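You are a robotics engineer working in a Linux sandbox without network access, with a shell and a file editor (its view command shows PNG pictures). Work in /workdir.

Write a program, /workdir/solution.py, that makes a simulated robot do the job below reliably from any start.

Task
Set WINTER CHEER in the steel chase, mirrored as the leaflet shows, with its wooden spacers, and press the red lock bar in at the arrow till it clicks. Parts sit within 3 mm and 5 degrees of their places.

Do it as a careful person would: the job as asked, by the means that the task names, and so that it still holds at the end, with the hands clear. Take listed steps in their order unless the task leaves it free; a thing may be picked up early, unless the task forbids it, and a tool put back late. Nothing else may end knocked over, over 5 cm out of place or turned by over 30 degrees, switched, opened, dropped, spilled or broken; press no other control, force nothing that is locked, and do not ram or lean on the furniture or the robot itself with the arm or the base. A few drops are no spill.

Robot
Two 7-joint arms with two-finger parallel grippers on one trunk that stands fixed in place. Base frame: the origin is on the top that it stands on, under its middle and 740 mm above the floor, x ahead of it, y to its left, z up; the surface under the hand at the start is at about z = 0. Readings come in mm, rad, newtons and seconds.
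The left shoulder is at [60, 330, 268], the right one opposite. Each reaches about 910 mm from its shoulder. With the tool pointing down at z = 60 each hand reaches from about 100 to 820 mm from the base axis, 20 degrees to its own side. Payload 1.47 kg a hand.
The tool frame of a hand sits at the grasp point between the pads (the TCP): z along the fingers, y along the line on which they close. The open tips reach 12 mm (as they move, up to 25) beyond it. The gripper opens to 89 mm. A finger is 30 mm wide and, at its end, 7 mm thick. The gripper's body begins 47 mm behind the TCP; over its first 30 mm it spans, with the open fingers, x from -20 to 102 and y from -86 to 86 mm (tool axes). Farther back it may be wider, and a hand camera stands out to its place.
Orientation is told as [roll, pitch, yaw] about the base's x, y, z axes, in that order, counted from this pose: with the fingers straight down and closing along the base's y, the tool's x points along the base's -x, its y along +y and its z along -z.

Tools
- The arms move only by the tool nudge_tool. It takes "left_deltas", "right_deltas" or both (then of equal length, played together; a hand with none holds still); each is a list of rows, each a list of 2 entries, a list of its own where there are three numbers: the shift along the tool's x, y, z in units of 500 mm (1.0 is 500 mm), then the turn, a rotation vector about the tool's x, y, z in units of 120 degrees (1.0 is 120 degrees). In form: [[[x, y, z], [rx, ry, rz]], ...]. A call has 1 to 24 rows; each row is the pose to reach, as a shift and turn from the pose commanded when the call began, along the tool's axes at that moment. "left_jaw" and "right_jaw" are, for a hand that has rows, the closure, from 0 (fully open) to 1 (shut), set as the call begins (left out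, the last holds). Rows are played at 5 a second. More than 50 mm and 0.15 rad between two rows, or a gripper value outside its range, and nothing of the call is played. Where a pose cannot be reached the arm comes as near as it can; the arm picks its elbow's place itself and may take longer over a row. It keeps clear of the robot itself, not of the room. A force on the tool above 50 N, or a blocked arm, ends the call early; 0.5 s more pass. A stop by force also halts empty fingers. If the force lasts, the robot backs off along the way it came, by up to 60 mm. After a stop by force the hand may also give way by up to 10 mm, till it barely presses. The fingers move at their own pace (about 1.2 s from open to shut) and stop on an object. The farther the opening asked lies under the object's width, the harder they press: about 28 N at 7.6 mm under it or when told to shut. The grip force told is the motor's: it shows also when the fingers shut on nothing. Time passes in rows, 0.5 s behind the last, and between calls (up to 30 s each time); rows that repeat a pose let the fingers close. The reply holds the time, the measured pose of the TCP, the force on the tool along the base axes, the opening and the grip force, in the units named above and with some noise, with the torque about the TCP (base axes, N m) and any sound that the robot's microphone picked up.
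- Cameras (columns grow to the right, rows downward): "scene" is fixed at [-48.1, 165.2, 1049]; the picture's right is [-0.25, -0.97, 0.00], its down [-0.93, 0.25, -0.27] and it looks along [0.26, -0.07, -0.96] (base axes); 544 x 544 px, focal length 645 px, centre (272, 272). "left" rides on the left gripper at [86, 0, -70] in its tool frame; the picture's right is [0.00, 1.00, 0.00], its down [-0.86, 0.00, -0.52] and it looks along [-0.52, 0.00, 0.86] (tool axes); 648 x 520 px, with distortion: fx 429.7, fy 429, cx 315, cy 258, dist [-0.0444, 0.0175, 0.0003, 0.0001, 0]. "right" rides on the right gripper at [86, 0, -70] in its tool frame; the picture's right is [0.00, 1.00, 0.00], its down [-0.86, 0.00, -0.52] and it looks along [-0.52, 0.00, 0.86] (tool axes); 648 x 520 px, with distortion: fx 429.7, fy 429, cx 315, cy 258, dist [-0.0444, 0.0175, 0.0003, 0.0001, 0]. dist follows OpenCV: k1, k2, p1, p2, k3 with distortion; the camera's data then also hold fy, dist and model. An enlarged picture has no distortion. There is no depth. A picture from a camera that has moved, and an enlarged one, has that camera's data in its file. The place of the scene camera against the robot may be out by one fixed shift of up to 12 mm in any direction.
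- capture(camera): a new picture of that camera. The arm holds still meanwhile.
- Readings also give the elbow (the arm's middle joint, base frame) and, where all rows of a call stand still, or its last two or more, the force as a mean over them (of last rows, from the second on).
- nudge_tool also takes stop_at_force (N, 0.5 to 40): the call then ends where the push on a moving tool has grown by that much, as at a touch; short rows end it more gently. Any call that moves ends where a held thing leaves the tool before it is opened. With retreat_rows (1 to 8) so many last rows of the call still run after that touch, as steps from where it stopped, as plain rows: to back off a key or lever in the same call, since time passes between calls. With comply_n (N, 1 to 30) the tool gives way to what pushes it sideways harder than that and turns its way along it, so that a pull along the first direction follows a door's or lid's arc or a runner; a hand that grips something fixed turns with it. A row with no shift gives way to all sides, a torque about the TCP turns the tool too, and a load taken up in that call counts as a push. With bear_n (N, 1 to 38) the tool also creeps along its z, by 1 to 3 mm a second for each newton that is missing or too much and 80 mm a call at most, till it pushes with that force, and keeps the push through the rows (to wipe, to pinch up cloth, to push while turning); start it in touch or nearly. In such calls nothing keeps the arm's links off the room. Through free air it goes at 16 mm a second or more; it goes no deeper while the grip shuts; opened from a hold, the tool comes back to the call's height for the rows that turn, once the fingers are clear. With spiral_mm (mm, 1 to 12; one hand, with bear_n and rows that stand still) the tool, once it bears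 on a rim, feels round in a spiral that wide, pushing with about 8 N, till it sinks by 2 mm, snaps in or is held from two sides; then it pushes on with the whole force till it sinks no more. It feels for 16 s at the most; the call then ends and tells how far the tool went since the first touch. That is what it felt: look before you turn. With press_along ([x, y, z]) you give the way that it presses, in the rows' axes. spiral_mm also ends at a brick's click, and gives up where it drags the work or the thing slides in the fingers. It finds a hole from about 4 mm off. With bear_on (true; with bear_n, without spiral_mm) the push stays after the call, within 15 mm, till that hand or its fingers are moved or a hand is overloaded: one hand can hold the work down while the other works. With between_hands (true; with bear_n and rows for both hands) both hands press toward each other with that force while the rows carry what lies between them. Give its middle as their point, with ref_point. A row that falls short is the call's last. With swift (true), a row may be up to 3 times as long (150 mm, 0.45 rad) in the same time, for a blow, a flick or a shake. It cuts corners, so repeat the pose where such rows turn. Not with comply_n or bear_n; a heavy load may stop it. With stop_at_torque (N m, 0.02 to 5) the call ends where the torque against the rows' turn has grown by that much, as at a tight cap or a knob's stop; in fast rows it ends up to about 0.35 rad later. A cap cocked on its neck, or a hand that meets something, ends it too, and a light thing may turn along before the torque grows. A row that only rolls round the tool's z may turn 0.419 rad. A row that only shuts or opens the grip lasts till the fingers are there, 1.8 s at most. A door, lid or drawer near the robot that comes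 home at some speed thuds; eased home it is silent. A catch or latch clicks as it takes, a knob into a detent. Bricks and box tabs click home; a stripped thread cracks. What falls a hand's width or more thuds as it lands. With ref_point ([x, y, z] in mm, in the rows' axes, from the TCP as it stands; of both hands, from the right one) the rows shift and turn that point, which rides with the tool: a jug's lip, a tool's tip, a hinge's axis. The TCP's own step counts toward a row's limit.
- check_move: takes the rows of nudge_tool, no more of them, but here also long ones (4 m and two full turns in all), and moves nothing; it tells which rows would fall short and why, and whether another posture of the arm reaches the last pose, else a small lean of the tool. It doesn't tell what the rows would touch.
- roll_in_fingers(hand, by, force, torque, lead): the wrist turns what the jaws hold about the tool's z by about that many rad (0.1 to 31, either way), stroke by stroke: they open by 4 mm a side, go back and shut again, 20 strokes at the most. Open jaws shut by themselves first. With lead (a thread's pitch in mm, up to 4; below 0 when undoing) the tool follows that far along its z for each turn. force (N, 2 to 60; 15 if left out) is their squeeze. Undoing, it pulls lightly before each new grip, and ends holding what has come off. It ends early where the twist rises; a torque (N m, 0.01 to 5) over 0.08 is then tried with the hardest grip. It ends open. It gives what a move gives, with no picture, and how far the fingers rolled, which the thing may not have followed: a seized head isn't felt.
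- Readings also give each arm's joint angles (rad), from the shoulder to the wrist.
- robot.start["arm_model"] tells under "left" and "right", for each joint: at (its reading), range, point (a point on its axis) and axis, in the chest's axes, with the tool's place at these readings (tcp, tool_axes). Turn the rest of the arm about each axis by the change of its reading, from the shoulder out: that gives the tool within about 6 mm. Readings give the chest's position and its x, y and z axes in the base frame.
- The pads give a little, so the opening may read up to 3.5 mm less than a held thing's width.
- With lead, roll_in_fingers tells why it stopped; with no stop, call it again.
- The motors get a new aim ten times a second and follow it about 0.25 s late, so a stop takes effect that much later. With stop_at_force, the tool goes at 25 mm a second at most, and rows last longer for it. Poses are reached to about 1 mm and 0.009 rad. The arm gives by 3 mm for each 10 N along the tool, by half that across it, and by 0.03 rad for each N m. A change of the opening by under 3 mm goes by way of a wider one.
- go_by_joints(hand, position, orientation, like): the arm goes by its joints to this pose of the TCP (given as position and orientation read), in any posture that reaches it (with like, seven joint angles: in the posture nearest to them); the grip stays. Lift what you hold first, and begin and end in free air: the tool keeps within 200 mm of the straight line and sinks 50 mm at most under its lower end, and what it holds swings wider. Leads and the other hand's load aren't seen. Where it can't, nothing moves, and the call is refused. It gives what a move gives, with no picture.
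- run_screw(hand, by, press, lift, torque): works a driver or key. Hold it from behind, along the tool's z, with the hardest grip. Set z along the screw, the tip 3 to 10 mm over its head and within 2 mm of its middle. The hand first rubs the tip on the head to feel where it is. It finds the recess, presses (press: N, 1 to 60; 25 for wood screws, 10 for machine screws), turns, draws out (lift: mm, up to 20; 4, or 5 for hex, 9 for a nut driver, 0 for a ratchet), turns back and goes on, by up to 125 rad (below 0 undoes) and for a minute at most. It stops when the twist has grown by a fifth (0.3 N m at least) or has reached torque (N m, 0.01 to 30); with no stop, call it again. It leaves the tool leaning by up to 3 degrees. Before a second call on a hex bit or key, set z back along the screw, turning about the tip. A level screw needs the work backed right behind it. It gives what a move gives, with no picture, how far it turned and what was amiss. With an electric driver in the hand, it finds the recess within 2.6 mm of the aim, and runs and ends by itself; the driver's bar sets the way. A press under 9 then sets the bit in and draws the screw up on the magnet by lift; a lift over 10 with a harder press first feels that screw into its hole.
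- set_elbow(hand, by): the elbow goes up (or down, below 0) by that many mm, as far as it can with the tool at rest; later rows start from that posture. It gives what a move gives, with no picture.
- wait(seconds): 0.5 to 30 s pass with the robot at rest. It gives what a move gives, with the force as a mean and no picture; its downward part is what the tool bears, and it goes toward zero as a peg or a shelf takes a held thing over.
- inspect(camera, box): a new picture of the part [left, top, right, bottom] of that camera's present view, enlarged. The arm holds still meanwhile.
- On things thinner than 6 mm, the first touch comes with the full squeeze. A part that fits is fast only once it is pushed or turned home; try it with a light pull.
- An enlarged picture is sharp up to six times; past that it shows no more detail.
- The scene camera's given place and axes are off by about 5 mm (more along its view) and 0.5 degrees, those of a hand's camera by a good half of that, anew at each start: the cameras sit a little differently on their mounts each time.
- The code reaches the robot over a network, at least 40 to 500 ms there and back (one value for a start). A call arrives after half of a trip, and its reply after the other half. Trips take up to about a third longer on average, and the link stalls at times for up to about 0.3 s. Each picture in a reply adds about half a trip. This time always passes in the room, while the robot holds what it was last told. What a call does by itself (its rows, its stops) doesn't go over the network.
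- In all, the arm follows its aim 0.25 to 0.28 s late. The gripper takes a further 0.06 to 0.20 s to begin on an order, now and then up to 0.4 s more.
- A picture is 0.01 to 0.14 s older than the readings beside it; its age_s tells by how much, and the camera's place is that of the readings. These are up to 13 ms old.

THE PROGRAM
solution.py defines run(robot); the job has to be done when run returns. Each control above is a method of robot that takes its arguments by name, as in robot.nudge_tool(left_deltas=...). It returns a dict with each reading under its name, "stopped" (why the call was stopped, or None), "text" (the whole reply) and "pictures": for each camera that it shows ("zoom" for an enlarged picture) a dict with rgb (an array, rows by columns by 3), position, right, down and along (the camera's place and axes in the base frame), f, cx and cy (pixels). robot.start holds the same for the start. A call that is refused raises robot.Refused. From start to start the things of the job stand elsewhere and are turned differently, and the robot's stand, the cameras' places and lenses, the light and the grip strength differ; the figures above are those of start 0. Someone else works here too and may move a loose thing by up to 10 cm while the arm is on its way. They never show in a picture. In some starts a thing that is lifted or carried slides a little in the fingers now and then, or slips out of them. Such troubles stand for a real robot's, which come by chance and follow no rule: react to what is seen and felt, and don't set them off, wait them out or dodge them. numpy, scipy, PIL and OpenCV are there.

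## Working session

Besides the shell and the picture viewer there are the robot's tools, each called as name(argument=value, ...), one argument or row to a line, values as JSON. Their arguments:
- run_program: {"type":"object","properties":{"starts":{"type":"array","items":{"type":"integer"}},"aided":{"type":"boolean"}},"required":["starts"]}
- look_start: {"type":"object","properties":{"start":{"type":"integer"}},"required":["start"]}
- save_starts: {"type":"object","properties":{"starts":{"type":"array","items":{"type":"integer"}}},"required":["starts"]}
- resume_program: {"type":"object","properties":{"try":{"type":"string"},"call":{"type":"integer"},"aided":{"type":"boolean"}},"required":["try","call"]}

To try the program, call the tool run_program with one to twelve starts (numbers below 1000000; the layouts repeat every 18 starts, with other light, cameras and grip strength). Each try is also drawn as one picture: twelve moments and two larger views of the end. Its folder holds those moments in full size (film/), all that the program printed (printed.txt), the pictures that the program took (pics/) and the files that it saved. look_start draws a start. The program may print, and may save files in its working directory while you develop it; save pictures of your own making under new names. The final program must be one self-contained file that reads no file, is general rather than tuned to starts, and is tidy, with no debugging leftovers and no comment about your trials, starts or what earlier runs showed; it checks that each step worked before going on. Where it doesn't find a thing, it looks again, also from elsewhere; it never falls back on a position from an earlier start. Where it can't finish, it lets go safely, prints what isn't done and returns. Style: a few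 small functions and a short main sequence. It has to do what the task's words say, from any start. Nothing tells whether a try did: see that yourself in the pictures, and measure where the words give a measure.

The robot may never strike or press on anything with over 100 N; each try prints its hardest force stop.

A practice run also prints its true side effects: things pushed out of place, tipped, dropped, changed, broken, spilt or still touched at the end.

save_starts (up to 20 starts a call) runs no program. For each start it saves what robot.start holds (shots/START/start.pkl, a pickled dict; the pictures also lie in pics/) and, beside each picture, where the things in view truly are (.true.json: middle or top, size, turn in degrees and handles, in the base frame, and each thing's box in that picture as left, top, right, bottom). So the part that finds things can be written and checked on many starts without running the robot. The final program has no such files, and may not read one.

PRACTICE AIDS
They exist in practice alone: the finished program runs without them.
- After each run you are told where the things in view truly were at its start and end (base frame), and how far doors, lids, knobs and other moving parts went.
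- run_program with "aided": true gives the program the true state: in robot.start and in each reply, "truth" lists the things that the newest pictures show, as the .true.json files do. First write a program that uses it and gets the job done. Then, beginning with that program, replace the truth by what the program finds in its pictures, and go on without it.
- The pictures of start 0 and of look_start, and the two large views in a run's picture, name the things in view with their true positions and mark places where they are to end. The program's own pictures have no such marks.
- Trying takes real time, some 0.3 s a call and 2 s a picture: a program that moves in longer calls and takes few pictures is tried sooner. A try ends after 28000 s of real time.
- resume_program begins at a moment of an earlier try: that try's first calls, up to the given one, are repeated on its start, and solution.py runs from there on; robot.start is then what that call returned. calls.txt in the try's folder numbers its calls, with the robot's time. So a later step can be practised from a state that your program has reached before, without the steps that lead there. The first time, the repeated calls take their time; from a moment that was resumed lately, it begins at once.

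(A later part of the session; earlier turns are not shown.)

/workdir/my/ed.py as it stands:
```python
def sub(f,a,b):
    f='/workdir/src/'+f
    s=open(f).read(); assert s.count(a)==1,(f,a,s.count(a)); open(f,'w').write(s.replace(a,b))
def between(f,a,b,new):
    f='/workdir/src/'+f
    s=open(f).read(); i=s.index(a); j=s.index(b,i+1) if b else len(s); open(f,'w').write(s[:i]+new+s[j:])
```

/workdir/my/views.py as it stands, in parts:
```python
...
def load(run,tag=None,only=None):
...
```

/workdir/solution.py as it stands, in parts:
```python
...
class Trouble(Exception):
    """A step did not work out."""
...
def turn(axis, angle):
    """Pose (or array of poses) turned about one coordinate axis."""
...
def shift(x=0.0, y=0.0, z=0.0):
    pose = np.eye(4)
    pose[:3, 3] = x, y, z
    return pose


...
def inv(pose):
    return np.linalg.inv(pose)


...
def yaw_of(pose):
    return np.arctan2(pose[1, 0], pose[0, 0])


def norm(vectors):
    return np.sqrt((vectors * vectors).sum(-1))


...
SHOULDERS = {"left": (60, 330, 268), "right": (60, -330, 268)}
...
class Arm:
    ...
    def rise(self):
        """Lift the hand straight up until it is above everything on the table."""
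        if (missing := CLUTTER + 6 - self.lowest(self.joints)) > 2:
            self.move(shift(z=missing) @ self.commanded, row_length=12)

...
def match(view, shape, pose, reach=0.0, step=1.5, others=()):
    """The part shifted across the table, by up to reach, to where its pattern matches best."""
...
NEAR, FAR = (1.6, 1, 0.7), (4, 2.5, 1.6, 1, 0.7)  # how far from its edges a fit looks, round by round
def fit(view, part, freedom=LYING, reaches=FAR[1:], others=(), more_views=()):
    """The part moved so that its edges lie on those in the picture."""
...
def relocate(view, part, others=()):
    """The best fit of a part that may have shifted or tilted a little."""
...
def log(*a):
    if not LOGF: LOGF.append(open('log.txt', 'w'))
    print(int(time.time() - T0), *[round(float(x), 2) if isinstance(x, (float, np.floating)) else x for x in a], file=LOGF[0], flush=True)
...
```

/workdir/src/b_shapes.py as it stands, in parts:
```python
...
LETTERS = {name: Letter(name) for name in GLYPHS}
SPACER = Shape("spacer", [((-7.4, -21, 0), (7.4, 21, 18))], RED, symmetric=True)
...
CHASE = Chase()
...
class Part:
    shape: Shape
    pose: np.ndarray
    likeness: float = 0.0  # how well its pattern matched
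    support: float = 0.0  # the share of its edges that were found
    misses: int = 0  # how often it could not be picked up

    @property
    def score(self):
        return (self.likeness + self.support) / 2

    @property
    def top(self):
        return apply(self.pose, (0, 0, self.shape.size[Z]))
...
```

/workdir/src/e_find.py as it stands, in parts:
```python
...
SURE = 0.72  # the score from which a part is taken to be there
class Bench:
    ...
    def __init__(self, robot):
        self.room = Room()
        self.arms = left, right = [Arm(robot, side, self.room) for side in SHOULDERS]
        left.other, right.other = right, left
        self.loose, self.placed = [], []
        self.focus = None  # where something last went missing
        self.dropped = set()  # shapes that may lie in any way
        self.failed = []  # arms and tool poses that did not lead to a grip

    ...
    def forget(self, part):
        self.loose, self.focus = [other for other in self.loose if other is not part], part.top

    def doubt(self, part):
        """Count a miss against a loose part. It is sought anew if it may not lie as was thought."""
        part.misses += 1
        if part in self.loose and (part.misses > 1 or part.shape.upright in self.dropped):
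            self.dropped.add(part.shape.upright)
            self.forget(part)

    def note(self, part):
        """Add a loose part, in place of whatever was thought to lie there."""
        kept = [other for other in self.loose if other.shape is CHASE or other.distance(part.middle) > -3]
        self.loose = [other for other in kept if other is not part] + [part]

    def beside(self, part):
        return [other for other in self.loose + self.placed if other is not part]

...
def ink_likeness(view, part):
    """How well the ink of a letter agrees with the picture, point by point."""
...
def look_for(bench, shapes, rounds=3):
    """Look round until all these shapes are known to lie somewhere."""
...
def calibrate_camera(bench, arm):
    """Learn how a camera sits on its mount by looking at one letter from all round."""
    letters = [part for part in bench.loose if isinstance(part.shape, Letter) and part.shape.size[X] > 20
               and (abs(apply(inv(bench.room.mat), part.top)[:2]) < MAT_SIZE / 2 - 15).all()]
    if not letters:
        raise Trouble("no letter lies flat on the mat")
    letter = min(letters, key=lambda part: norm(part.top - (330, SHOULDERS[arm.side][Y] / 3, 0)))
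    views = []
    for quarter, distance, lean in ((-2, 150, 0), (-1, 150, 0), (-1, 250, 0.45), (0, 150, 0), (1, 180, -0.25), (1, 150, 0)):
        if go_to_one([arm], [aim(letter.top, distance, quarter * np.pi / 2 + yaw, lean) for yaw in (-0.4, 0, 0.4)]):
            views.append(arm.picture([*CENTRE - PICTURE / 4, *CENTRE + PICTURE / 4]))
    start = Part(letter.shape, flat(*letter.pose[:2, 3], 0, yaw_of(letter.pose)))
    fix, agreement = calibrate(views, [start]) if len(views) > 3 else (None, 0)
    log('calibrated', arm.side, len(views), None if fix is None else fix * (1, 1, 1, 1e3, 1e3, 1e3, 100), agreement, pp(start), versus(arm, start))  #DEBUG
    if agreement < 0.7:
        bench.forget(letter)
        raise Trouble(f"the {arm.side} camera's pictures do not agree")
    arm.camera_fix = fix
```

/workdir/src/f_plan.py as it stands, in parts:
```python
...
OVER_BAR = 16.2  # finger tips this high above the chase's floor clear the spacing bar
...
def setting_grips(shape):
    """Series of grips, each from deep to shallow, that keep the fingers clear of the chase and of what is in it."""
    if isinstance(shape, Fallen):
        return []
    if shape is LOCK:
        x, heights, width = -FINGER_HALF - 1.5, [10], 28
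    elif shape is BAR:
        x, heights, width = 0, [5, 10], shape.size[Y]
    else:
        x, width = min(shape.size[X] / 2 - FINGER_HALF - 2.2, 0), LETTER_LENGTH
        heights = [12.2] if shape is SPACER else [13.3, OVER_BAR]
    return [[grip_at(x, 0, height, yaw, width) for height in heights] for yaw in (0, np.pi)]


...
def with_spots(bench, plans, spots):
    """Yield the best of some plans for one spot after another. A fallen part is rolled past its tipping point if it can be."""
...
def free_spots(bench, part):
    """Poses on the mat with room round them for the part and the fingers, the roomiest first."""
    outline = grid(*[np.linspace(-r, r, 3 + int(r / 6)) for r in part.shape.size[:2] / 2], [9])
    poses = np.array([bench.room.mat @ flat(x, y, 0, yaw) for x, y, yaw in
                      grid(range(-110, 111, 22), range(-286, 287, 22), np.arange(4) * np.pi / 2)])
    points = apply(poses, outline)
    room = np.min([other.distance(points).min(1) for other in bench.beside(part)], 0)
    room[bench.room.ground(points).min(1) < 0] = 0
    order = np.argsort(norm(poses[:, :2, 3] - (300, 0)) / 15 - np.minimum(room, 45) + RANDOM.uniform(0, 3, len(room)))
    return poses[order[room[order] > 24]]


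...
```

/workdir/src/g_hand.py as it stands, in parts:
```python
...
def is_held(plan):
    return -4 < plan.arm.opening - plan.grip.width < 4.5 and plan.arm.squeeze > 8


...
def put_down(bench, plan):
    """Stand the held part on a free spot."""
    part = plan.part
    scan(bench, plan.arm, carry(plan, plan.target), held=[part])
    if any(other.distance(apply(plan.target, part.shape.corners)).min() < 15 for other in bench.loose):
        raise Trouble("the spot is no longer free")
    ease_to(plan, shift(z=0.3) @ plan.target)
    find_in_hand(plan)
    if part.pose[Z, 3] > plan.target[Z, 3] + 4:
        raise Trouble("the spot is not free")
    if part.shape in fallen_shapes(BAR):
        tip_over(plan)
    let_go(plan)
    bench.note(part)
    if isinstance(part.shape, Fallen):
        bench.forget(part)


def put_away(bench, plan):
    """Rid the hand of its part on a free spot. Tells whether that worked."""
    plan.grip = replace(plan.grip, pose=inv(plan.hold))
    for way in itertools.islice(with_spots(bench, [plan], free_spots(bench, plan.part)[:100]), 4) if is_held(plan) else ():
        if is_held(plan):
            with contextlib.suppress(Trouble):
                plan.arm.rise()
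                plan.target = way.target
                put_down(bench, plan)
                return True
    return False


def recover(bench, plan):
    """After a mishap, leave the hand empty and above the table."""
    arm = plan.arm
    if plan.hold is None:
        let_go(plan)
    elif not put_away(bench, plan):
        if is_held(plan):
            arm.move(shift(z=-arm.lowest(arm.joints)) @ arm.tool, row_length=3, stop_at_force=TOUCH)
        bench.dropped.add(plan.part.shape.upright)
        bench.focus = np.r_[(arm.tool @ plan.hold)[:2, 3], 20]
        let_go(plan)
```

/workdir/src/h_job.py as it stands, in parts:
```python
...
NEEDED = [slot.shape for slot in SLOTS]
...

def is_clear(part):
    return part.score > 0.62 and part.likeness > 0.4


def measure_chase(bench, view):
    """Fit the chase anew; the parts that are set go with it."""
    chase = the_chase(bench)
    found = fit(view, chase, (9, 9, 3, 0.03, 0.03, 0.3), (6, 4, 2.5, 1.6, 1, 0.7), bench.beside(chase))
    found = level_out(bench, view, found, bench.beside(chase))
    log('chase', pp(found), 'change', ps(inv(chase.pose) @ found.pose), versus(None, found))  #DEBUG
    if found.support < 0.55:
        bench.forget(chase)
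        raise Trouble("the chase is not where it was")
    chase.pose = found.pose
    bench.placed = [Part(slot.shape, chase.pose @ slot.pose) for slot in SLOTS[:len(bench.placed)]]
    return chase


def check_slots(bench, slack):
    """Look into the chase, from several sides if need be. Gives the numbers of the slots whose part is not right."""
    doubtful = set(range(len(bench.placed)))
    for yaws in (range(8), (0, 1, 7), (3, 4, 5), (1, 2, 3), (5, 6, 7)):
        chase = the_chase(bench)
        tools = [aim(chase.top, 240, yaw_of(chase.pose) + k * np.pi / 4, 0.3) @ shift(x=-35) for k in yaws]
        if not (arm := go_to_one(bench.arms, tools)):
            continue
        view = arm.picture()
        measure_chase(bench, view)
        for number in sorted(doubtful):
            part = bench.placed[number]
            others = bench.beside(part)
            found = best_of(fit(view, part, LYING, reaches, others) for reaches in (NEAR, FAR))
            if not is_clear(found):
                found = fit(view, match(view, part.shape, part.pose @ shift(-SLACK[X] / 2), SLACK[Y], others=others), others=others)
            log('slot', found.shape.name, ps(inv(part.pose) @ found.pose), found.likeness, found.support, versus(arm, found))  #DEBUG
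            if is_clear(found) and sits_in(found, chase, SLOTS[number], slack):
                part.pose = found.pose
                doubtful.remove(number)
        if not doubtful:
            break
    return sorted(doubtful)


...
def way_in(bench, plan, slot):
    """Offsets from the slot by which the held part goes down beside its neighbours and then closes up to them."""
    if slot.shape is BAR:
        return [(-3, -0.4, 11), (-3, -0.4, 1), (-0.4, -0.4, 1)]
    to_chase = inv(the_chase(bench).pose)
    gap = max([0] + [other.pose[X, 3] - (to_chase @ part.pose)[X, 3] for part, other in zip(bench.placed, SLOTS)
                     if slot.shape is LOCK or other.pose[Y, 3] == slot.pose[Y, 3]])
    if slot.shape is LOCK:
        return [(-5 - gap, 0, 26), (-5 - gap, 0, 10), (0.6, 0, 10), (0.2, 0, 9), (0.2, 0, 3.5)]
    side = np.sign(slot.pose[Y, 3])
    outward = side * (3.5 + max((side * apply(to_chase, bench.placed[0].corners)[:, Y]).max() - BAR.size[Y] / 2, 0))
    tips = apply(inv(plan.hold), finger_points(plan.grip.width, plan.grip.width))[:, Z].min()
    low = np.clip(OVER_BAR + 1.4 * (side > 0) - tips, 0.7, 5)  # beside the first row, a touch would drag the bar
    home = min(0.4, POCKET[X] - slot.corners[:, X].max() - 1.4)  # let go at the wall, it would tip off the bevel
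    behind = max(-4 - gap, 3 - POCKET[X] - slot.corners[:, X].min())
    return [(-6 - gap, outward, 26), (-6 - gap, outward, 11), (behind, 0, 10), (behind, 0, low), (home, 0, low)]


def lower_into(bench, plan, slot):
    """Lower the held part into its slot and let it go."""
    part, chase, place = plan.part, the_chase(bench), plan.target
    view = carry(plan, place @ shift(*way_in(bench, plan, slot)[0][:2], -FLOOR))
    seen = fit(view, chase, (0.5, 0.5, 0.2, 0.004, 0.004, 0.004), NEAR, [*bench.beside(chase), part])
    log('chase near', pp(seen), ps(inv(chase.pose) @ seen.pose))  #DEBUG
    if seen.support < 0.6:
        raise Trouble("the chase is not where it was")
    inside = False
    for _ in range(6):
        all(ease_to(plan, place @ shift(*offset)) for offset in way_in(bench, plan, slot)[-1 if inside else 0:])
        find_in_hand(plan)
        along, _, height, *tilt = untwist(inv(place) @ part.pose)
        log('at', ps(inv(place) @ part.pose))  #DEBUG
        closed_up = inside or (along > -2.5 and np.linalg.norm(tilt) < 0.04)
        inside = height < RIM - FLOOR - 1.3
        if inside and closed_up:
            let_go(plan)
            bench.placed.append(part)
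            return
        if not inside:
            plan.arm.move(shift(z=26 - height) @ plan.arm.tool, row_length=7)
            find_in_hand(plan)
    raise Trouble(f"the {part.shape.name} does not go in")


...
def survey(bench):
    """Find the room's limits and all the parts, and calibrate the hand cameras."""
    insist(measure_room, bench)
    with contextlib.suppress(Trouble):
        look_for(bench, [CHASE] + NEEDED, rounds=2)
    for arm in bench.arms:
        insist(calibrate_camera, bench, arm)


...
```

```bash
cd /workdir/my; cat > e1.py <<'EOF'
from ed import *
sub('f_plan.py','''        heights = [12.2] if shape is SPACER else [13.3, OVER_BAR]
''','''        heights = [12.2] if shape is SPACER else [14.8 if shape is LETTERS["I"] else 13.3, OVER_BAR]
''')
sub('h_job.py','0.7, 5)  # beside','0.7, 4.3)  # beside')
between('h_job.py','def is_clear(part):','def measure_chase','')
sub('h_job.py','''            if not is_clear(found):
''','''            if found.score < SURE:
''')
sub('h_job.py','if is_clear(found) and sits_in','if found.score > SURE and sits_in')
sub('h_job.py','''    for _ in range(6):
        all(''','''    for _ in range(5):
        all(''')
sub('h_job.py','''    raise Trouble(f"the {part.shape.name} does not go in")
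''','''    if bench.placed:  # the part before it may have toppled into the slot
        bench.lose(bench.placed.pop())
    raise Trouble(f"the {part.shape.name} does not go in")
''')
between('e_find.py','    def doubt(self','    def note(','''    def lose(self, part):
        """Forget a part that may now lie in any way."""
        self.dropped.add(part.shape.upright)
        self.forget(part)

    def doubt(self, part):
        """Count a miss against a loose part. It is sought anew if it may not lie as was thought."""
        part.misses += 1
        if part in self.loose and (part.misses > 1 or part.shape.upright in self.dropped):
            self.lose(part)

''')
sub('g_hand.py','''        bench.dropped.add(plan.part.shape.upright)
        bench.focus = np.r_[(arm.tool @ plan.hold)[:2, 3], 20]
''','''        bench.lose(Part(plan.part.shape, shift(*(arm.tool @ plan.hold)[:2, 3])))
''')
sub('g_hand.py','[:100]), 4) if','[:100]), 6) if')
sub('g_hand.py','''        raise Trouble("the spot is not free")
''','''        bench.taken_spots.append(Part(part.shape, plan.target))
        raise Trouble("the spot is not free")
''')
sub('e_find.py','''        self.failed = []''','''        self.taken_spots = []  # where a part met something unknown as it was put down
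        self.failed = []''')
sub('e_find.py','''key=lambda part: norm(part.top - (330, SHOULDERS[arm.side][Y] / 3, 0)))''','''key=lambda part: (part.misses, norm(part.top - (330, SHOULDERS[arm.side][Y] / 3, 0))))''')
sub('e_find.py','''        bench.forget(letter)
''','''        letter.misses += 1
''')
sub('b_shapes.py','how often it could not be picked up','how often a step with it has failed')
sub('h_job.py','look_for(bench, [CHASE] + NEEDED, rounds=2)','look_for(bench, [CHASE, *NEEDED, *set(LETTERS.values()) - set(NEEDED)], rounds=2)')
sub('f_plan.py','''for other in bench.beside(part)], 0)
    room[''','''for other in bench.beside(part) + bench.taken_spots], 0)
    room[''')
between('g_hand.py','def put_away','def recover','''def put_away(bench, plan):
    """Rid the hand of its part on a free spot. Tells whether that worked."""
    for attempt in range(6):
        if not is_held(plan):
            break
        plan.grip = replace(plan.grip, pose=inv(plan.hold))
        for way in itertools.islice(with_spots(bench, [plan], free_spots(bench, plan.part)[3 * attempt:120]), 1):
            with contextlib.suppress(Trouble):
                plan.arm.rise()
                plan.target = way.target
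                put_down(bench, plan)
                return True
    return False


''')
EOF
python3 e1.py; ../src/mk.sh; cat > t35.py <<'EOF'
import views,re,glob,json
from solution import *
import solution as S
S.log=lambda *a:0
for f in sorted(glob.glob('/workdir/runs/02[34]*/log.txt')):
    run=f.split('/')[3]; k=int(run.split('start')[1])%18
    ts=[t for g in glob.glob(f'/workdir/shots/{k}/pics/*.true.json') for t in (lambda j:j['things'] if isinstance(j,dict) else j)(json.load(open(g))) if t['name']=='letter n block']
    L=[]; n=None
    for l in open(f):
        if m:=re.match(r'\d+ view (\d+)',l): n=int(m[1])
        if m:=re.match(r'\d+ (found|confirm) N\((\S+) (\S+) (\S+) / (\S+) (\S+) (\S+)\)',l):
            p=shift(*map(float,m.groups()[1:4])); p[:3,:3]=Rotation.from_euler('xyz',list(map(float,m.groups()[4:7])),degrees=True).as_matrix(); L.append((n,p))
        if 'in hand N' in l: break
    out=[]
    for (n,p),v in zip(L,views.load(run,only=[n for n,_ in L])):
        if np.cos(yaw_of(p)-np.radians(ts[0]['yaw']))<0: p=p@turn(Z,np.pi)
        sc=[max(ink_likeness(v,q)+q.score/2 for q in [fit(v,Part(LETTERS['N'],p@turn(Z,a)),reaches=r) for r in (NEAR,FAR)]) for a in (0,np.pi)]
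        out.append(round(float(sc[0]-sc[1]),3))
    print(run,out)
EOF
python3 t35.py
```

```text
023_start100 [0.052, 0.004, 0.0]
023_start101 [0.026, 0.015, -0.005]
023_start102 [0.021, 0.024, 0.026]
023_start103 [0.025, -0.008, -0.004]
023_start104 [0.016, 0.019, 0.009]
023_start105 [0.052, 0.016, -0.016]
023_start106 [0.034, 0.013, 0.015]
023_start107 [0.008, 0.021, 0.024]
023_start108 [0.028, 0.028, 0.023]
024_start109 [0.008, 0.017, 0.001]
024_start110 [0.044, 0.014, 0.021]
024_start111 [-0.015, 0.018, 0.022]
024_start112 [0.03, 0.008, 0.006]
024_start113 [0.049, 0.02, 0.006]
024_start114 [0.026, 0.028, 0.011]
024_start115 [0.031, 0.025, 0.022]
024_start116 [0.022, 0.024, 0.03]
024_start117 [0.001, 0.009, -0.002]
024_start118 [0.023]
024_start119 [0.052, -0.012, 0.018]
024_start121 [0.046, 0.013, 0.017]
```

```bash
cd /workdir/my; cat > t36.py <<'EOF'
import views,re,glob,json
from solution import *
import solution as S
S.log=lambda *a:0
for f in sorted(glob.glob('/workdir/runs/02[0234]*/log.txt')):
    run=f.split('/')[3]; k=int(run.split('start')[1])%18
    ts=[t for g in glob.glob(f'/workdir/shots/{k}/pics/*.true.json') for t in (lambda j:j['things'] if isinstance(j,dict) else j)(json.load(open(g))) if t['name']=='letter n block']
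    for l in open(f):
        if m:=re.match(r'\d+ view (\d+)',l): n=int(m[1])
        if m:=re.match(r'\d+ (calibrated) .* N\((\S+) (\S+) (\S+) / (\S+) (\S+) (\S+)\)',l):
            p=shift(*map(float,m.groups()[1:4])); p[:3,:3]=Rotation.from_euler('xyz',list(map(float,m.groups()[4:7])),degrees=True).as_matrix()
            if np.cos(yaw_of(p)-np.radians(ts[0]['yaw']))<0: p=p@turn(Z,np.pi)
            out=[]
            for v in views.load(run,only=range(n-5,n+1)):
                p2=relocate(v,Part(LETTERS['N'],p)).pose
                sc=[max(ink_likeness(v,q)+q.score/2 for q in [fit(v,Part(LETTERS['N'],p2@turn(Z,a)),reaches=r) for r in (NEAR,FAR)]) for a in (0,np.pi)]
                out.append(round(float(sc[0]-sc[1]),3))
            print(run,out)
EOF
python3 t36.py
```

```text
020_start14 [-0.003, 0.01, 0.028, 0.037, 0.015, 0.023]
020_start16 [-0.007, 0.017, 0.028, 0.045, -0.006, -0.046]
022_start16 [-0.002, 0.016, 0.033, 0.037, 0.031, -0.048]
023_start103 [0.004, 0.03, 0.017, 0.032, 0.003, 0.024]
023_start104 [0.003, 0.022, 0.024, 0.045, 0.011, 0.025]
023_start106 [-0.006, -0.001, 0.033, 0.041, 0.027, 0.011]
024_start121 [0.01, 0.027, 0.03, 0.043, 0.029, 0.016]
```

run_program(
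  starts=[118,122,123,124,125,126,127,128,129,130],
)

```text
start 118: the program ran to its end; ended at 1068 s after 648 calls; force stops 0; side effects: none; picture: runs/025_start118/film.png
truly, at the start (base frame, mm): steel chase middle [216.0, 30.0, 8.0], turned -91.0 degrees; letter w block middle [51.0, -118.0, 10.0], turned 179.0 degrees; letter i block middle [241.0, 267.0, 12.0], turned 128.0 degrees; letter n block middle [257.0, -136.0, 12.0], turned 122.0 degrees; letter t block middle [382.0, 41.0, 12.0], turned 95.0 degrees; letter e block middle [80.0, 237.0, 10.0], turned -51.0 degrees; letter r block middle [222.0, -318.0, 10.0], turned 49.0 degrees; spacing block middle [353.0, 216.0, 9.0], turned 168.0 degrees; letter c block middle [202.0, 190.0, 12.0], turned 116.0 degrees; letter h block middle [440.0, 287.0, 10.0], turned -60.0 degrees; letter e block middle [14.0, 199.0, 10.0], turned 151.0 degrees; letter e block middle [106.0, -218.0, 11.0], turned -170.0 degrees; letter r block middle [100.0, 30.0, 11.0], turned -29.0 degrees; spacing block middle [333.0, -194.0, 9.0], turned -94.0 degrees; spacing bar middle [324.0, 94.0, 8.0], turned -93.0 degrees; lock bar middle [246.0, 368.0, 10.0], turned -95.0 degrees
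truly, at the end (base frame, mm): steel chase middle [216.0, 30.0, 8.0], turned -91.0 degrees; letter w block middle [246.0, -36.0, 20.0], turned -91.0 degrees; letter i block middle [246.0, -9.0, 20.0], turned 89.0 degrees; letter n block middle [246.0, 11.0, 20.0], turned -91.0 degrees; letter t block middle [247.0, 36.0, 20.0], turned -91.0 degrees; letter e block middle [185.0, 23.0, 20.0], turned -91.0 degrees; letter r block middle [247.0, 84.0, 20.0], turned -91.0 degrees; spacing block middle [187.0, 91.0, 17.0], turned -91.0 degrees; letter c block middle [184.0, -28.0, 20.0], turned -91.0 degrees; letter h block middle [185.0, -2.0, 20.0], turned -91.0 degrees; letter e block middle [186.0, 46.0, 20.0], turned -91.0 degrees; letter e block middle [247.0, 60.0, 20.0], turned -91.0 degrees; letter r block middle [186.0, 70.0, 20.0], turned -91.0 degrees; spacing block middle [184.0, -48.0, 17.0], turned 89.0 degrees; spacing bar middle [216.0, 21.0, 16.0], turned 89.0 degrees; lock bar middle [217.0, 115.0, 18.0], turned -91.0 degrees

start 122: the program ran to its end; ended at 943 s after 591 calls; force stops 0; side effects: none; picture: runs/025_start122/film.png
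truly, at the start (base frame, mm): steel chase middle [223.0, -163.0, 7.0], turned -1.0 degrees; letter w block middle [210.0, -549.0, 10.0], turned -98.0 degrees; letter i block middle [297.0, -43.0, 12.0], turned 36.0 degrees; letter n block middle [224.0, -25.0, 12.0], turned -153.0 degrees; letter t block middle [372.0, -433.0, 12.0], turned 138.0 degrees; letter e block middle [429.0, 50.0, 12.0], turned -49.0 degrees; letter r block middle [231.0, -454.0, 12.0], turned 49.0 degrees; spacing block middle [365.0, -257.0, 9.0], turned -60.0 degrees; letter c block middle [454.0, -438.0, 11.0], turned 102.0 degrees; letter h block middle [101.0, -56.0, 10.0], turned -103.0 degrees; letter e block middle [183.0, 56.0, 12.0], turned 79.0 degrees; letter e block middle [427.0, -266.0, 12.0], turned -41.0 degrees; letter r block middle [111.0, 29.0, 10.0], turned 12.0 degrees; spacing bar middle [377.0, -95.0, 8.0], turned 102.0 degrees; lock bar middle [382.0, 124.0, 10.0], turned -88.0 degrees; leaflet middle [576.0, -157.0, 131.0], turned -88.0 degrees
truly, at the end (base frame, mm): steel chase middle [223.0, -163.0, 7.0], turned -1.0 degrees; letter w block middle [289.0, -134.0, 20.0], turned -1.0 degrees; letter i block middle [262.0, -133.0, 19.0], turned -1.0 degrees; letter n block middle [241.0, -133.0, 19.0], turned -1.0 degrees; letter t block middle [216.0, -132.0, 19.0], turned -1.0 degrees; letter e block middle [207.0, -192.0, 19.0], turned -1.0 degrees; letter r block middle [182.0, -192.0, 18.0], turned -1.0 degrees; spacing block middle [301.0, -195.0, 17.0], turned 179.0 degrees; letter c block middle [280.0, -194.0, 19.0], turned -1.0 degrees; letter h block middle [254.0, -194.0, 19.0], turned -1.0 degrees; letter e block middle [229.0, -193.0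, 19.0], turned -1.0 degrees; letter e block middle [193.0, -132.0, 18.0], turned -1.0 degrees; letter r block middle [168.0, -131.0, 18.0], turned -1.0 degrees; spacing block middle [161.0, -192.0, 15.0], turned -1.0 degrees; spacing bar middle [231.0, -163.0, 15.0], turned -1.0 degrees; lock bar middle [137.0, -161.0, 16.0], turned -1.0 degrees

start 123: the program ran to its end; ended at 837 s after 565 calls; force stops 0; side effects: none; picture: runs/025_start123/film.png
truly, at the start (base frame, mm): steel chase middle [210.0, -71.0, 7.0], turned 147.0 degrees; letter w block middle [485.0, -265.0, 12.0], turned 145.0 degrees; letter i block middle [517.0, 266.0, 10.0], turned -46.0 degrees; letter n block middle [411.0, 120.0, 12.0], turned 104.0 degrees; letter t block middle [487.0, 141.0, 12.0], turned 11.0 degrees; letter e block middle [396.0, 191.0, 12.0], turned -64.0 degrees; letter r block middle [247.0, -292.0, 12.0], turned 112.0 degrees; spacing block middle [466.0, 318.0, 9.0], turned -82.0 degrees; letter c block middle [232.0, 92.0, 12.0], turned 176.0 degrees; letter h block middle [482.0, -18.0, 12.0], turned -59.0 degrees; letter e block middle [358.0, 124.0, 12.0], turned -8.0 degrees; letter e block middle [211.0, -223.0, 11.0], turned 143.0 degrees; letter r block middle [202.0, 293.0, 11.0], turned 117.0 degrees; spacing block middle [339.0, -292.0, 9.0], turned -16.0 degrees; spacing bar middle [387.0, -56.0, 8.0], turned -114.0 degrees; lock bar middle [389.0, 276.0, 10.0], turned -90.0 degrees
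truly, at the end (base frame, mm): steel chase middle [210.0, -71.0, 7.0], turned 147.0 degrees; letter w block middle [139.0, -61.0, 18.0], turned 147.0 degrees; letter i block middle [161.0, -76.0, 18.0], turned 147.0 degrees; letter n block middle [179.0, -87.0, 19.0], turned 147.0 degrees; letter t block middle [200.0, -101.0, 19.0], turned 147.0 degrees; letter e block middle [219.0, -114.0, 19.0], turned 146.0 degrees; letter r block middle [240.0, -127.0, 19.0], turned 146.0 degrees; spacing block middle [161.0, -3.0, 15.0], turned -33.0 degrees; letter c block middle [178.0, -14.0, 18.0], turned 147.0 degrees; letter h block middle [200.0, -28.0, 18.0], turned 147.0 degrees; letter e block middle [220.0, -42.0, 19.0], turned 147.0 degrees; letter e block middle [240.0, -54.0, 19.0], turned 147.0 degrees; letter r block middle [260.0, -68.0, 19.0], turned 147.0 degrees; spacing block middle [278.0, -80.0, 17.0], turned -33.0 degrees; spacing bar middle [203.0, -67.0, 15.0], turned -33.0 degrees; lock bar middle [282.0, -118.0, 18.0], turned 147.0 degrees

start 124: the program ran to its end; ended at 911 s after 597 calls; force stops 0; side effects: none; picture: runs/025_start124/film.png
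truly, at the start (base frame, mm): steel chase middle [278.0, -55.0, 7.0], turned 1.0 degrees; letter w block middle [423.0, -256.0, 12.0], turned -149.0 degrees; letter i block middle [202.0, 163.0, 11.0], turned 101.0 degrees; letter n block middle [261.0, -161.0, 12.0], turned -107.0 degrees; letter e block middle [370.0, 311.0, 12.0], turned -100.0 degrees; letter r block middle [513.0, -357.0, 10.0], turned 44.0 degrees; spacing block middle [536.0, 193.0, 7.0], turned -5.0 degrees; letter c block middle [220.0, -358.0, 11.0], turned 132.0 degrees; letter h block middle [420.0, 194.0, 12.0], turned -95.0 degrees; letter e block middle [367.0, 141.0, 12.0], turned 48.0 degrees; letter e block middle [429.0, -385.0, 10.0], turned -4.0 degrees; letter r block middle [265.0, 58.0, 12.0], turned 164.0 degrees; spacing bar middle [419.0, -3.0, 8.0], turned -91.0 degrees; lock bar middle [369.0, 262.0, 10.0], turned -89.0 degrees; letter f block middle [428.0, -167.0, 12.0], turned -89.0 degrees; letter m block middle [271.0, -229.0, 12.0], turned -93.0 degrees
truly, at the end (base frame, mm): steel chase middle [278.0, -55.0, 7.0], turned 1.0 degrees; letter w block middle [343.0, -24.0, 20.0], turned 1.0 degrees; letter i block middle [316.0, -24.0, 19.0], turned -179.0 degrees; letter n block middle [296.0, -24.0, 19.0], turned 1.0 degrees; letter t block middle [271.0, -25.0, 19.0], turned 1.0 degrees; letter e block middle [263.0, -85.0, 19.0], turned 1.0 degrees; letter r block middle [239.0, -86.0, 18.0], turned 1.0 degrees; spacing block middle [357.0, -85.0, 17.0], turned 1.0 degrees; letter c block middle [337.0, -84.0, 19.0], turned 1.0 degrees; letter h block middle [311.0, -85.0, 19.0], turned 1.0 degrees; letter e block middle [286.0, -85.0, 19.0], turned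 1.0 degrees; letter e block middle [248.0, -25.0, 18.0], turned 1.0 degrees; letter r block middle [223.0, -25.0, 18.0], turned 1.0 degrees; spacing block middle [218.0, -87.0, 15.0], turned 1.0 degrees; spacing bar middle [287.0, -55.0, 15.0], turned -179.0 degrees; lock bar middle [193.0, -56.0, 16.0], turned 1.0 degrees

start 125: the program ran to its end; ended at 1027 s after 645 calls; force stops 0; side effects: none; picture: runs/025_start125/film.png
truly, at the start (base frame, mm): steel chase middle [250.0, -5.0, 8.0], turned -79.0 degrees; letter w block middle [87.0, -204.0, 10.0], turned 10.0 degrees; letter i block middle [422.0, 81.0, 12.0], turned 57.0 degrees; letter n block middle [290.0, -300.0, 11.0], turned 66.0 degrees; letter t block middle [429.0, -240.0, 12.0], turned -176.0 degrees; letter e block middle [340.0, 250.0, 12.0], turned 96.0 degrees; letter r block middle [372.0, -173.0, 12.0], turned 62.0 degrees; spacing block middle [405.0, 272.0, 9.0], turned -123.0 degrees; letter c block middle [148.0, 175.0, 10.0], turned 19.0 degrees; letter h block middle [273.0, 153.0, 12.0], turned 139.0 degrees; letter e block middle [115.0, 244.0, 10.0], turned -50.0 degrees; letter e block middle [88.0, -133.0, 10.0], turned -179.0 degrees; letter r block middle [62.0, 119.0, 10.0], turned -120.0 degrees; spacing block middle [304.0, -150.0, 9.0], turned 64.0 degrees; spacing bar middle [369.0, 59.0, 8.0], turned 87.0 degrees; lock bar middle [402.0, 348.0, 10.0], turned -101.0 degrees
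truly, at the end (base frame, mm): steel chase middle [253.0, -6.0, 8.0], turned -81.0 degrees; letter w block middle [294.0, -66.0, 20.0], turned -81.0 degrees; letter i block middle [290.0, -39.0, 20.0], turned 99.0 degrees; letter n block middle [286.0, -19.0, 20.0], turned -81.0 degrees; letter t block middle [282.0, 6.0, 20.0], turned -81.0 degrees; letter e block middle [279.0, 29.0, 20.0], turned -81.0 degrees; letter r block middle [218.0, 29.0, 20.0], turned -81.0 degrees; spacing block middle [236.0, -88.0, 17.0], turned 99.0 degrees; letter c block middle [233.0, -68.0, 20.0], turned -81.0 degrees; letter h block middle [229.0, -42.0, 20.0], turned -81.0 degrees; letter e block middle [222.0, 5.0, 20.0], turned -81.0 degrees; letter e block middle [224.0, -18.0, 20.0], turned -81.0 degrees; letter r block middle [275.0, 53.0, 20.0], turned -81.0 degrees; spacing block middle [214.0, 50.0, 17.0], turned -81.0 degrees; spacing bar middle [255.0, -14.0, 16.0], turned -81.0 degrees; lock bar middle [240.0, 78.0, 18.0], turned -81.0 degrees

start 126: the program ran to its end; ended at 1134 s after 721 calls; force stops 0; side effects: none; picture: runs/025_start126/film.png
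truly, at the start (base frame, mm): steel chase middle [321.0, 0.0, 8.0], turned -89.0 degrees; letter w block middle [443.0, -65.0, 12.0], turned 94.0 degrees; letter i block middle [86.0, 188.0, 10.0], turned 178.0 degrees; letter n block middle [79.0, -114.0, 10.0], turned -92.0 degrees; letter t block middle [193.0, -28.0, 10.0], turned 134.0 degrees; letter e block middle [105.0, 48.0, 10.0], turned 87.0 degrees; letter r block middle [363.0, -199.0, 12.0], turned 58.0 degrees; spacing block middle [202.0, 149.0, 8.0], turned 85.0 degrees; letter c block middle [428.0, -214.0, 12.0], turned -97.0 degrees; letter h block middle [193.0, 210.0, 10.0], turned 82.0 degrees; letter e block middle [449.0, 380.0, 12.0], turned 70.0 degrees; letter e block middle [312.0, -317.0, 10.0], turned 76.0 degrees; letter r block middle [469.0, 237.0, 12.0], turned -2.0 degrees; spacing block middle [183.0, -142.0, 7.0], turned 77.0 degrees; spacing bar middle [329.0, 143.0, 8.0], turned -179.0 degrees; lock bar middle [378.0, 269.0, 10.0], turned -21.0 degrees
truly, at the end (base frame, mm): steel chase middle [321.0, 0.0, 8.0], turned -89.0 degrees; letter w block middle [352.0, -65.0, 20.0], turned -89.0 degrees; letter i block middle [352.0, -37.0, 20.0], turned -89.0 degrees; letter n block middle [352.0, -17.0, 20.0], turned -89.0 degrees; letter t block middle [351.0, 8.0, 20.0], turned -89.0 degrees; letter e block middle [290.0, 16.0, 20.0], turned -89.0 degrees; letter r block middle [351.0, 56.0, 20.0], turned -89.0 degrees; spacing block middle [292.0, -78.0, 17.0], turned -89.0 degrees; letter c block middle [292.0, -58.0, 20.0], turned -89.0 degrees; letter h block middle [291.0, -32.0, 20.0], turned -89.0 degrees; letter e block middle [290.0, -7.0, 20.0], turned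 -89.0 degrees; letter e block middle [351.0, 31.0, 20.0], turned -89.0 degrees; letter r block middle [290.0, 41.0, 20.0], turned -89.0 degrees; spacing block middle [289.0, 62.0, 17.0], turned -89.0 degrees; spacing bar middle [321.0, -8.0, 16.0], turned -89.0 degrees; lock bar middle [319.0, 86.0, 18.0], turned -89.0 degrees

start 127: the program ran to its end; ended at 1400 s after 910 calls; force stops 0; side effects: none; picture: runs/025_start127/film.png
truly, at the start (base frame, mm): steel chase middle [274.0, -6.0, 8.0], turned -91.0 degrees; letter w block middle [387.0, -276.0, 12.0], turned -81.0 degrees; letter i block middle [174.0, 151.0, 12.0], turned 142.0 degrees; letter n block middle [159.0, -29.0, 11.0], turned 85.0 degrees; letter t block middle [149.0, -113.0, 11.0], turned -130.0 degrees; letter e block middle [502.0, 243.0, 10.0], turned 37.0 degrees; letter r block middle [278.0, -197.0, 12.0], turned 170.0 degrees; spacing block middle [145.0, 41.0, 7.0], turned -135.0 degrees; letter c block middle [77.0, -91.0, 10.0], turned -83.0 degrees; letter h block middle [437.0, 64.0, 12.0], turned -47.0 degrees; letter e block middle [399.0, 288.0, 12.0], turned 67.0 degrees; letter e block middle [157.0, -286.0, 11.0], turned 61.0 degrees; letter r block middle [91.0, -18.0, 10.0], turned 64.0 degrees; spacing block middle [176.0, -421.0, 7.0], turned 107.0 degrees; spacing bar middle [403.0, -55.0, 8.0], turned -70.0 degrees; lock bar middle [338.0, 187.0, 10.0], turned 129.0 degrees
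truly, at the end (base frame, mm): steel chase middle [274.0, -6.0, 8.0], turned -91.0 degrees; letter w block middle [304.0, -72.0, 20.0], turned -91.0 degrees; letter i block middle [304.0, -45.0, 20.0], turned -91.0 degrees; letter n block middle [304.0, -24.0, 20.0], turned -91.0 degrees; letter t block middle [305.0, 1.0, 20.0], turned -91.0 degrees; letter e block middle [244.0, -12.0, 20.0], turned -91.0 degrees; letter r block middle [306.0, 49.0, 20.0], turned -91.0 degrees; spacing block middle [242.0, -83.0, 17.0], turned 89.0 degrees; letter c block middle [242.0, -63.0, 20.0], turned -91.0 degrees; letter h block middle [243.0, -37.0, 20.0], turned -91.0 degrees; letter e block middle [306.0, 24.0, 20.0], turned -91.0 degrees; letter e block middle [244.0, 11.0, 20.0], turned -91.0 degrees; letter r block middle [245.0, 35.0, 20.0], turned -91.0 degrees; spacing block middle [246.0, 56.0, 17.0], turned -91.0 degrees; spacing bar middle [275.0, -14.0, 16.0], turned 89.0 degrees; lock bar middle [276.0, 80.0, 18.0], turned -91.0 degrees

start 128: the program ran to its end; ended at 1024 s after 705 calls; force stops 0; side effects: none; picture: runs/025_start128/film.png
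truly, at the start (base frame, mm): steel chase middle [315.0, 32.0, 8.0], turned -91.0 degrees; letter w block middle [355.0, -153.0, 12.0], turned -80.0 degrees; letter i block middle [521.0, 377.0, 10.0], turned -133.0 degrees; letter n block middle [114.0, -51.0, 10.0], turned 19.0 degrees; letter t block middle [184.0, 119.0, 10.0], turned -174.0 degrees; letter e block middle [193.0, 227.0, 10.0], turned 166.0 degrees; letter r block middle [277.0, -337.0, 10.0], turned -180.0 degrees; spacing block middle [415.0, 225.0, 9.0], turned -36.0 degrees; letter c block middle [200.0, -167.0, 11.0], turned 92.0 degrees; letter h block middle [465.0, -59.0, 12.0], turned -87.0 degrees; letter e block middle [465.0, 294.0, 12.0], turned -131.0 degrees; letter e block middle [467.0, 97.0, 12.0], turned 131.0 degrees; letter r block middle [350.0, 178.0, 12.0], turned 33.0 degrees; spacing block middle [251.0, -284.0, 9.0], turned -80.0 degrees; spacing bar middle [414.0, 45.0, 8.0], turned -91.0 degrees; lock bar middle [374.0, 326.0, 10.0], turned 131.0 degrees
truly, at the end (base frame, mm): steel chase middle [315.0, 32.0, 8.0], turned -91.0 degrees; letter w block middle [344.0, -34.0, 20.0], turned -91.0 degrees; letter i block middle [345.0, -7.0, 20.0], turned 89.0 degrees; letter n block middle [345.0, 13.0, 20.0], turned -91.0 degrees; letter t block middle [346.0, 38.0, 20.0], turned -91.0 degrees; letter e block middle [346.0, 61.0, 20.0], turned -91.0 degrees; letter r block middle [285.0, 74.0, 20.0], turned -91.0 degrees; spacing block middle [283.0, -46.0, 17.0], turned 89.0 degrees; letter c block middle [283.0, -26.0, 20.0], turned -91.0 degrees; letter h block middle [284.0, 1.0, 20.0], turned -91.0 degrees; letter e block middle [285.0, 48.0, 20.0],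 turned -91.0 degrees; letter e block middle [285.0, 25.0, 20.0], turned -91.0 degrees; letter r block middle [347.0, 86.0, 20.0], turned -91.0 degrees; spacing block middle [286.0, 94.0, 17.0], turned 89.0 degrees; spacing bar middle [315.0, 23.0, 16.0], turned 89.0 degrees; lock bar middle [317.0, 117.0, 18.0], turned -91.0 degrees

start 129: the program ran to its end; ended at 958 s after 538 calls; force stops 0; side effects: none; picture: runs/025_start129/film.png
truly, at the start (base frame, mm): steel chase middle [262.0, 40.0, 8.0], turned -90.0 degrees; letter w block middle [525.0, -276.0, 10.0], turned 71.0 degrees; letter i block middle [201.0, -108.0, 12.0], turned 107.0 degrees; letter n block middle [324.0, -310.0, 11.0], turned -16.0 degrees; letter t block middle [109.0, -36.0, 10.0], turned -172.0 degrees; letter e block middle [340.0, 206.0, 12.0], turned -171.0 degrees; letter r block middle [182.0, -235.0, 12.0], turned -85.0 degrees; spacing block middle [198.0, 197.0, 9.0], turned 60.0 degrees; letter c block middle [278.0, -240.0, 12.0], turned 4.0 degrees; letter h block middle [417.0, 124.0, 12.0], turned 29.0 degrees; letter e block middle [481.0, 309.0, 10.0], turned -109.0 degrees; letter e block middle [385.0, -258.0, 12.0], turned 155.0 degrees; letter r block middle [66.0, 119.0, 10.0], turned -76.0 degrees; spacing block middle [414.0, 51.0, 9.0], turned 144.0 degrees; spacing bar middle [365.0, 44.0, 8.0], turned -88.0 degrees; lock bar middle [347.0, 353.0, 10.0], turned 97.0 degrees
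truly, at the end (base frame, mm): steel chase middle [262.0, 40.0, 8.0], turned -90.0 degrees; letter w block middle [293.0, -25.0, 20.0], turned -90.0 degrees; letter i block middle [293.0, 2.0, 20.0], turned 90.0 degrees; letter n block middle [293.0, 22.0, 20.0], turned 90.0 degrees; letter t block middle [293.0, 47.0, 20.0], turned -90.0 degrees; letter e block middle [293.0, 71.0, 20.0], turned -90.0 degrees; letter r block middle [293.0, 95.0, 20.0], turned -90.0 degrees; spacing block middle [232.0, 102.0, 17.0], turned -90.0 degrees; letter c block middle [232.0, -18.0, 20.0], turned -90.0 degrees; letter h block middle [232.0, 8.0, 20.0], turned -90.0 degrees; letter e block middle [232.0, 56.0, 20.0], turned -91.0 degrees; letter e block middle [232.0, 33.0, 20.0], turned -90.0 degrees; letter r block middle [232.0, 81.0, 20.0], turned -90.0 degrees; spacing block middle [233.0, -38.0, 17.0], turned -90.0 degrees; spacing bar middle [263.0, 32.0, 16.0], turned 90.0 degrees; lock bar middle [262.0, 126.0, 18.0], turned -90.0 degrees

start 130: the program ran to its end; ended at 1222 s after 842 calls; force stops 0; side effects: none; picture: runs/025_start130/film.png
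truly, at the start (base frame, mm): steel chase middle [312.0, -10.0, 8.0], turned -90.0 degrees; letter w block middle [175.0, -66.0, 10.0], turned 74.0 degrees; letter i block middle [442.0, -106.0, 12.0], turned 16.0 degrees; letter n block middle [82.0, -61.0, 10.0], turned -152.0 degrees; letter t block middle [125.0, -152.0, 10.0], turned 80.0 degrees; letter e block middle [152.0, 8.0, 10.0], turned 149.0 degrees; letter r block middle [318.0, -307.0, 12.0], turned 111.0 degrees; spacing block middle [478.0, 183.0, 9.0], turned -21.0 degrees; letter c block middle [341.0, -407.0, 10.0], turned 83.0 degrees; letter h block middle [213.0, 129.0, 11.0], turned 85.0 degrees; letter e block middle [132.0, 62.0, 10.0], turned 90.0 degrees; letter e block middle [359.0, -158.0, 12.0], turned 79.0 degrees; letter r block middle [491.0, -13.0, 12.0], turned 4.0 degrees; spacing block middle [560.0, -345.0, 7.0], turned -85.0 degrees; spacing bar middle [427.0, 104.0, 8.0], turned -92.0 degrees; lock bar middle [378.0, 248.0, 10.0], turned -54.0 degrees
truly, at the end (base frame, mm): steel chase middle [312.0, -10.0, 8.0], turned -90.0 degrees; letter w block middle [343.0, -75.0, 20.0], turned -90.0 degrees; letter i block middle [343.0, -48.0, 20.0], turned 90.0 degrees; letter n block middle [343.0, -28.0, 20.0], turned -90.0 degrees; letter t block middle [343.0, -2.0, 20.0], turned -90.0 degrees; letter e block middle [282.0, -17.0, 20.0], turned -90.0 degrees; letter r block middle [282.0, 30.0, 20.0], turned -90.0 degrees; spacing block middle [282.0, 51.0, 17.0], turned 90.0 degrees; letter c block middle [282.0, -68.0, 20.0], turned -90.0 degrees; letter h block middle [282.0, -42.0, 20.0], turned -90.0 degrees; letter e block middle [281.0, 6.0, 20.0], turned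 -90.0 degrees; letter e block middle [343.0, 21.0, 20.0], turned -90.0 degrees; letter r block middle [343.0, 46.0, 20.0], turned -90.0 degrees; spacing block middle [282.0, -88.0, 17.0], turned 90.0 degrees; spacing bar middle [313.0, -18.0, 16.0], turned 90.0 degrees; lock bar middle [312.0, 76.0, 18.0], turned -90.0 degrees
```

```bash
cd /workdir; ls; cat src/strip.sh; cat src/mk.sh; wc -l src/*.py; grep -c leant runs/025*/log.txt
```

```text
my
pics
runs
shots
solution.py
src
src_v1
start0
#!/bin/bash
cd /workdir/src; cat [a-w]_*.py | grep -v '#DEBUG$' > /workdir/solution.py; cd ..; python3 -c "import solution"; wc -l solution.py
#!/bin/bash
cd /workdir/src; ./build.sh [a-w]_*.py z_debug.py; cd ..; python3 -c "import solution"
  103 src/a_head.py
  179 src/b_shapes.py
  278 src/c_arm.py
  221 src/d_view.py
  352 src/e_find.py
  187 src/f_plan.py
  142 src/g_hand.py
  268 src/h_job.py
   27 src/x_chaos.py
    7 src/x_find.py
   32 src/x_probe.py
   33 src/x_refuse.py
   34 src/x_shapes.py
   33 src/x_survey.py
   28 src/z_debug.py
 1924 total
runs/025_start118/log.txt:0
runs/025_start122/log.txt:0
runs/025_start123/log.txt:0
runs/025_start124/log.txt:0
runs/025_start125/log.txt:0
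runs/025_start126/log.txt:0
runs/025_start127/log.txt:0
runs/025_start128/log.txt:0
runs/025_start129/log.txt:0
runs/025_start130/log.txt:0
```

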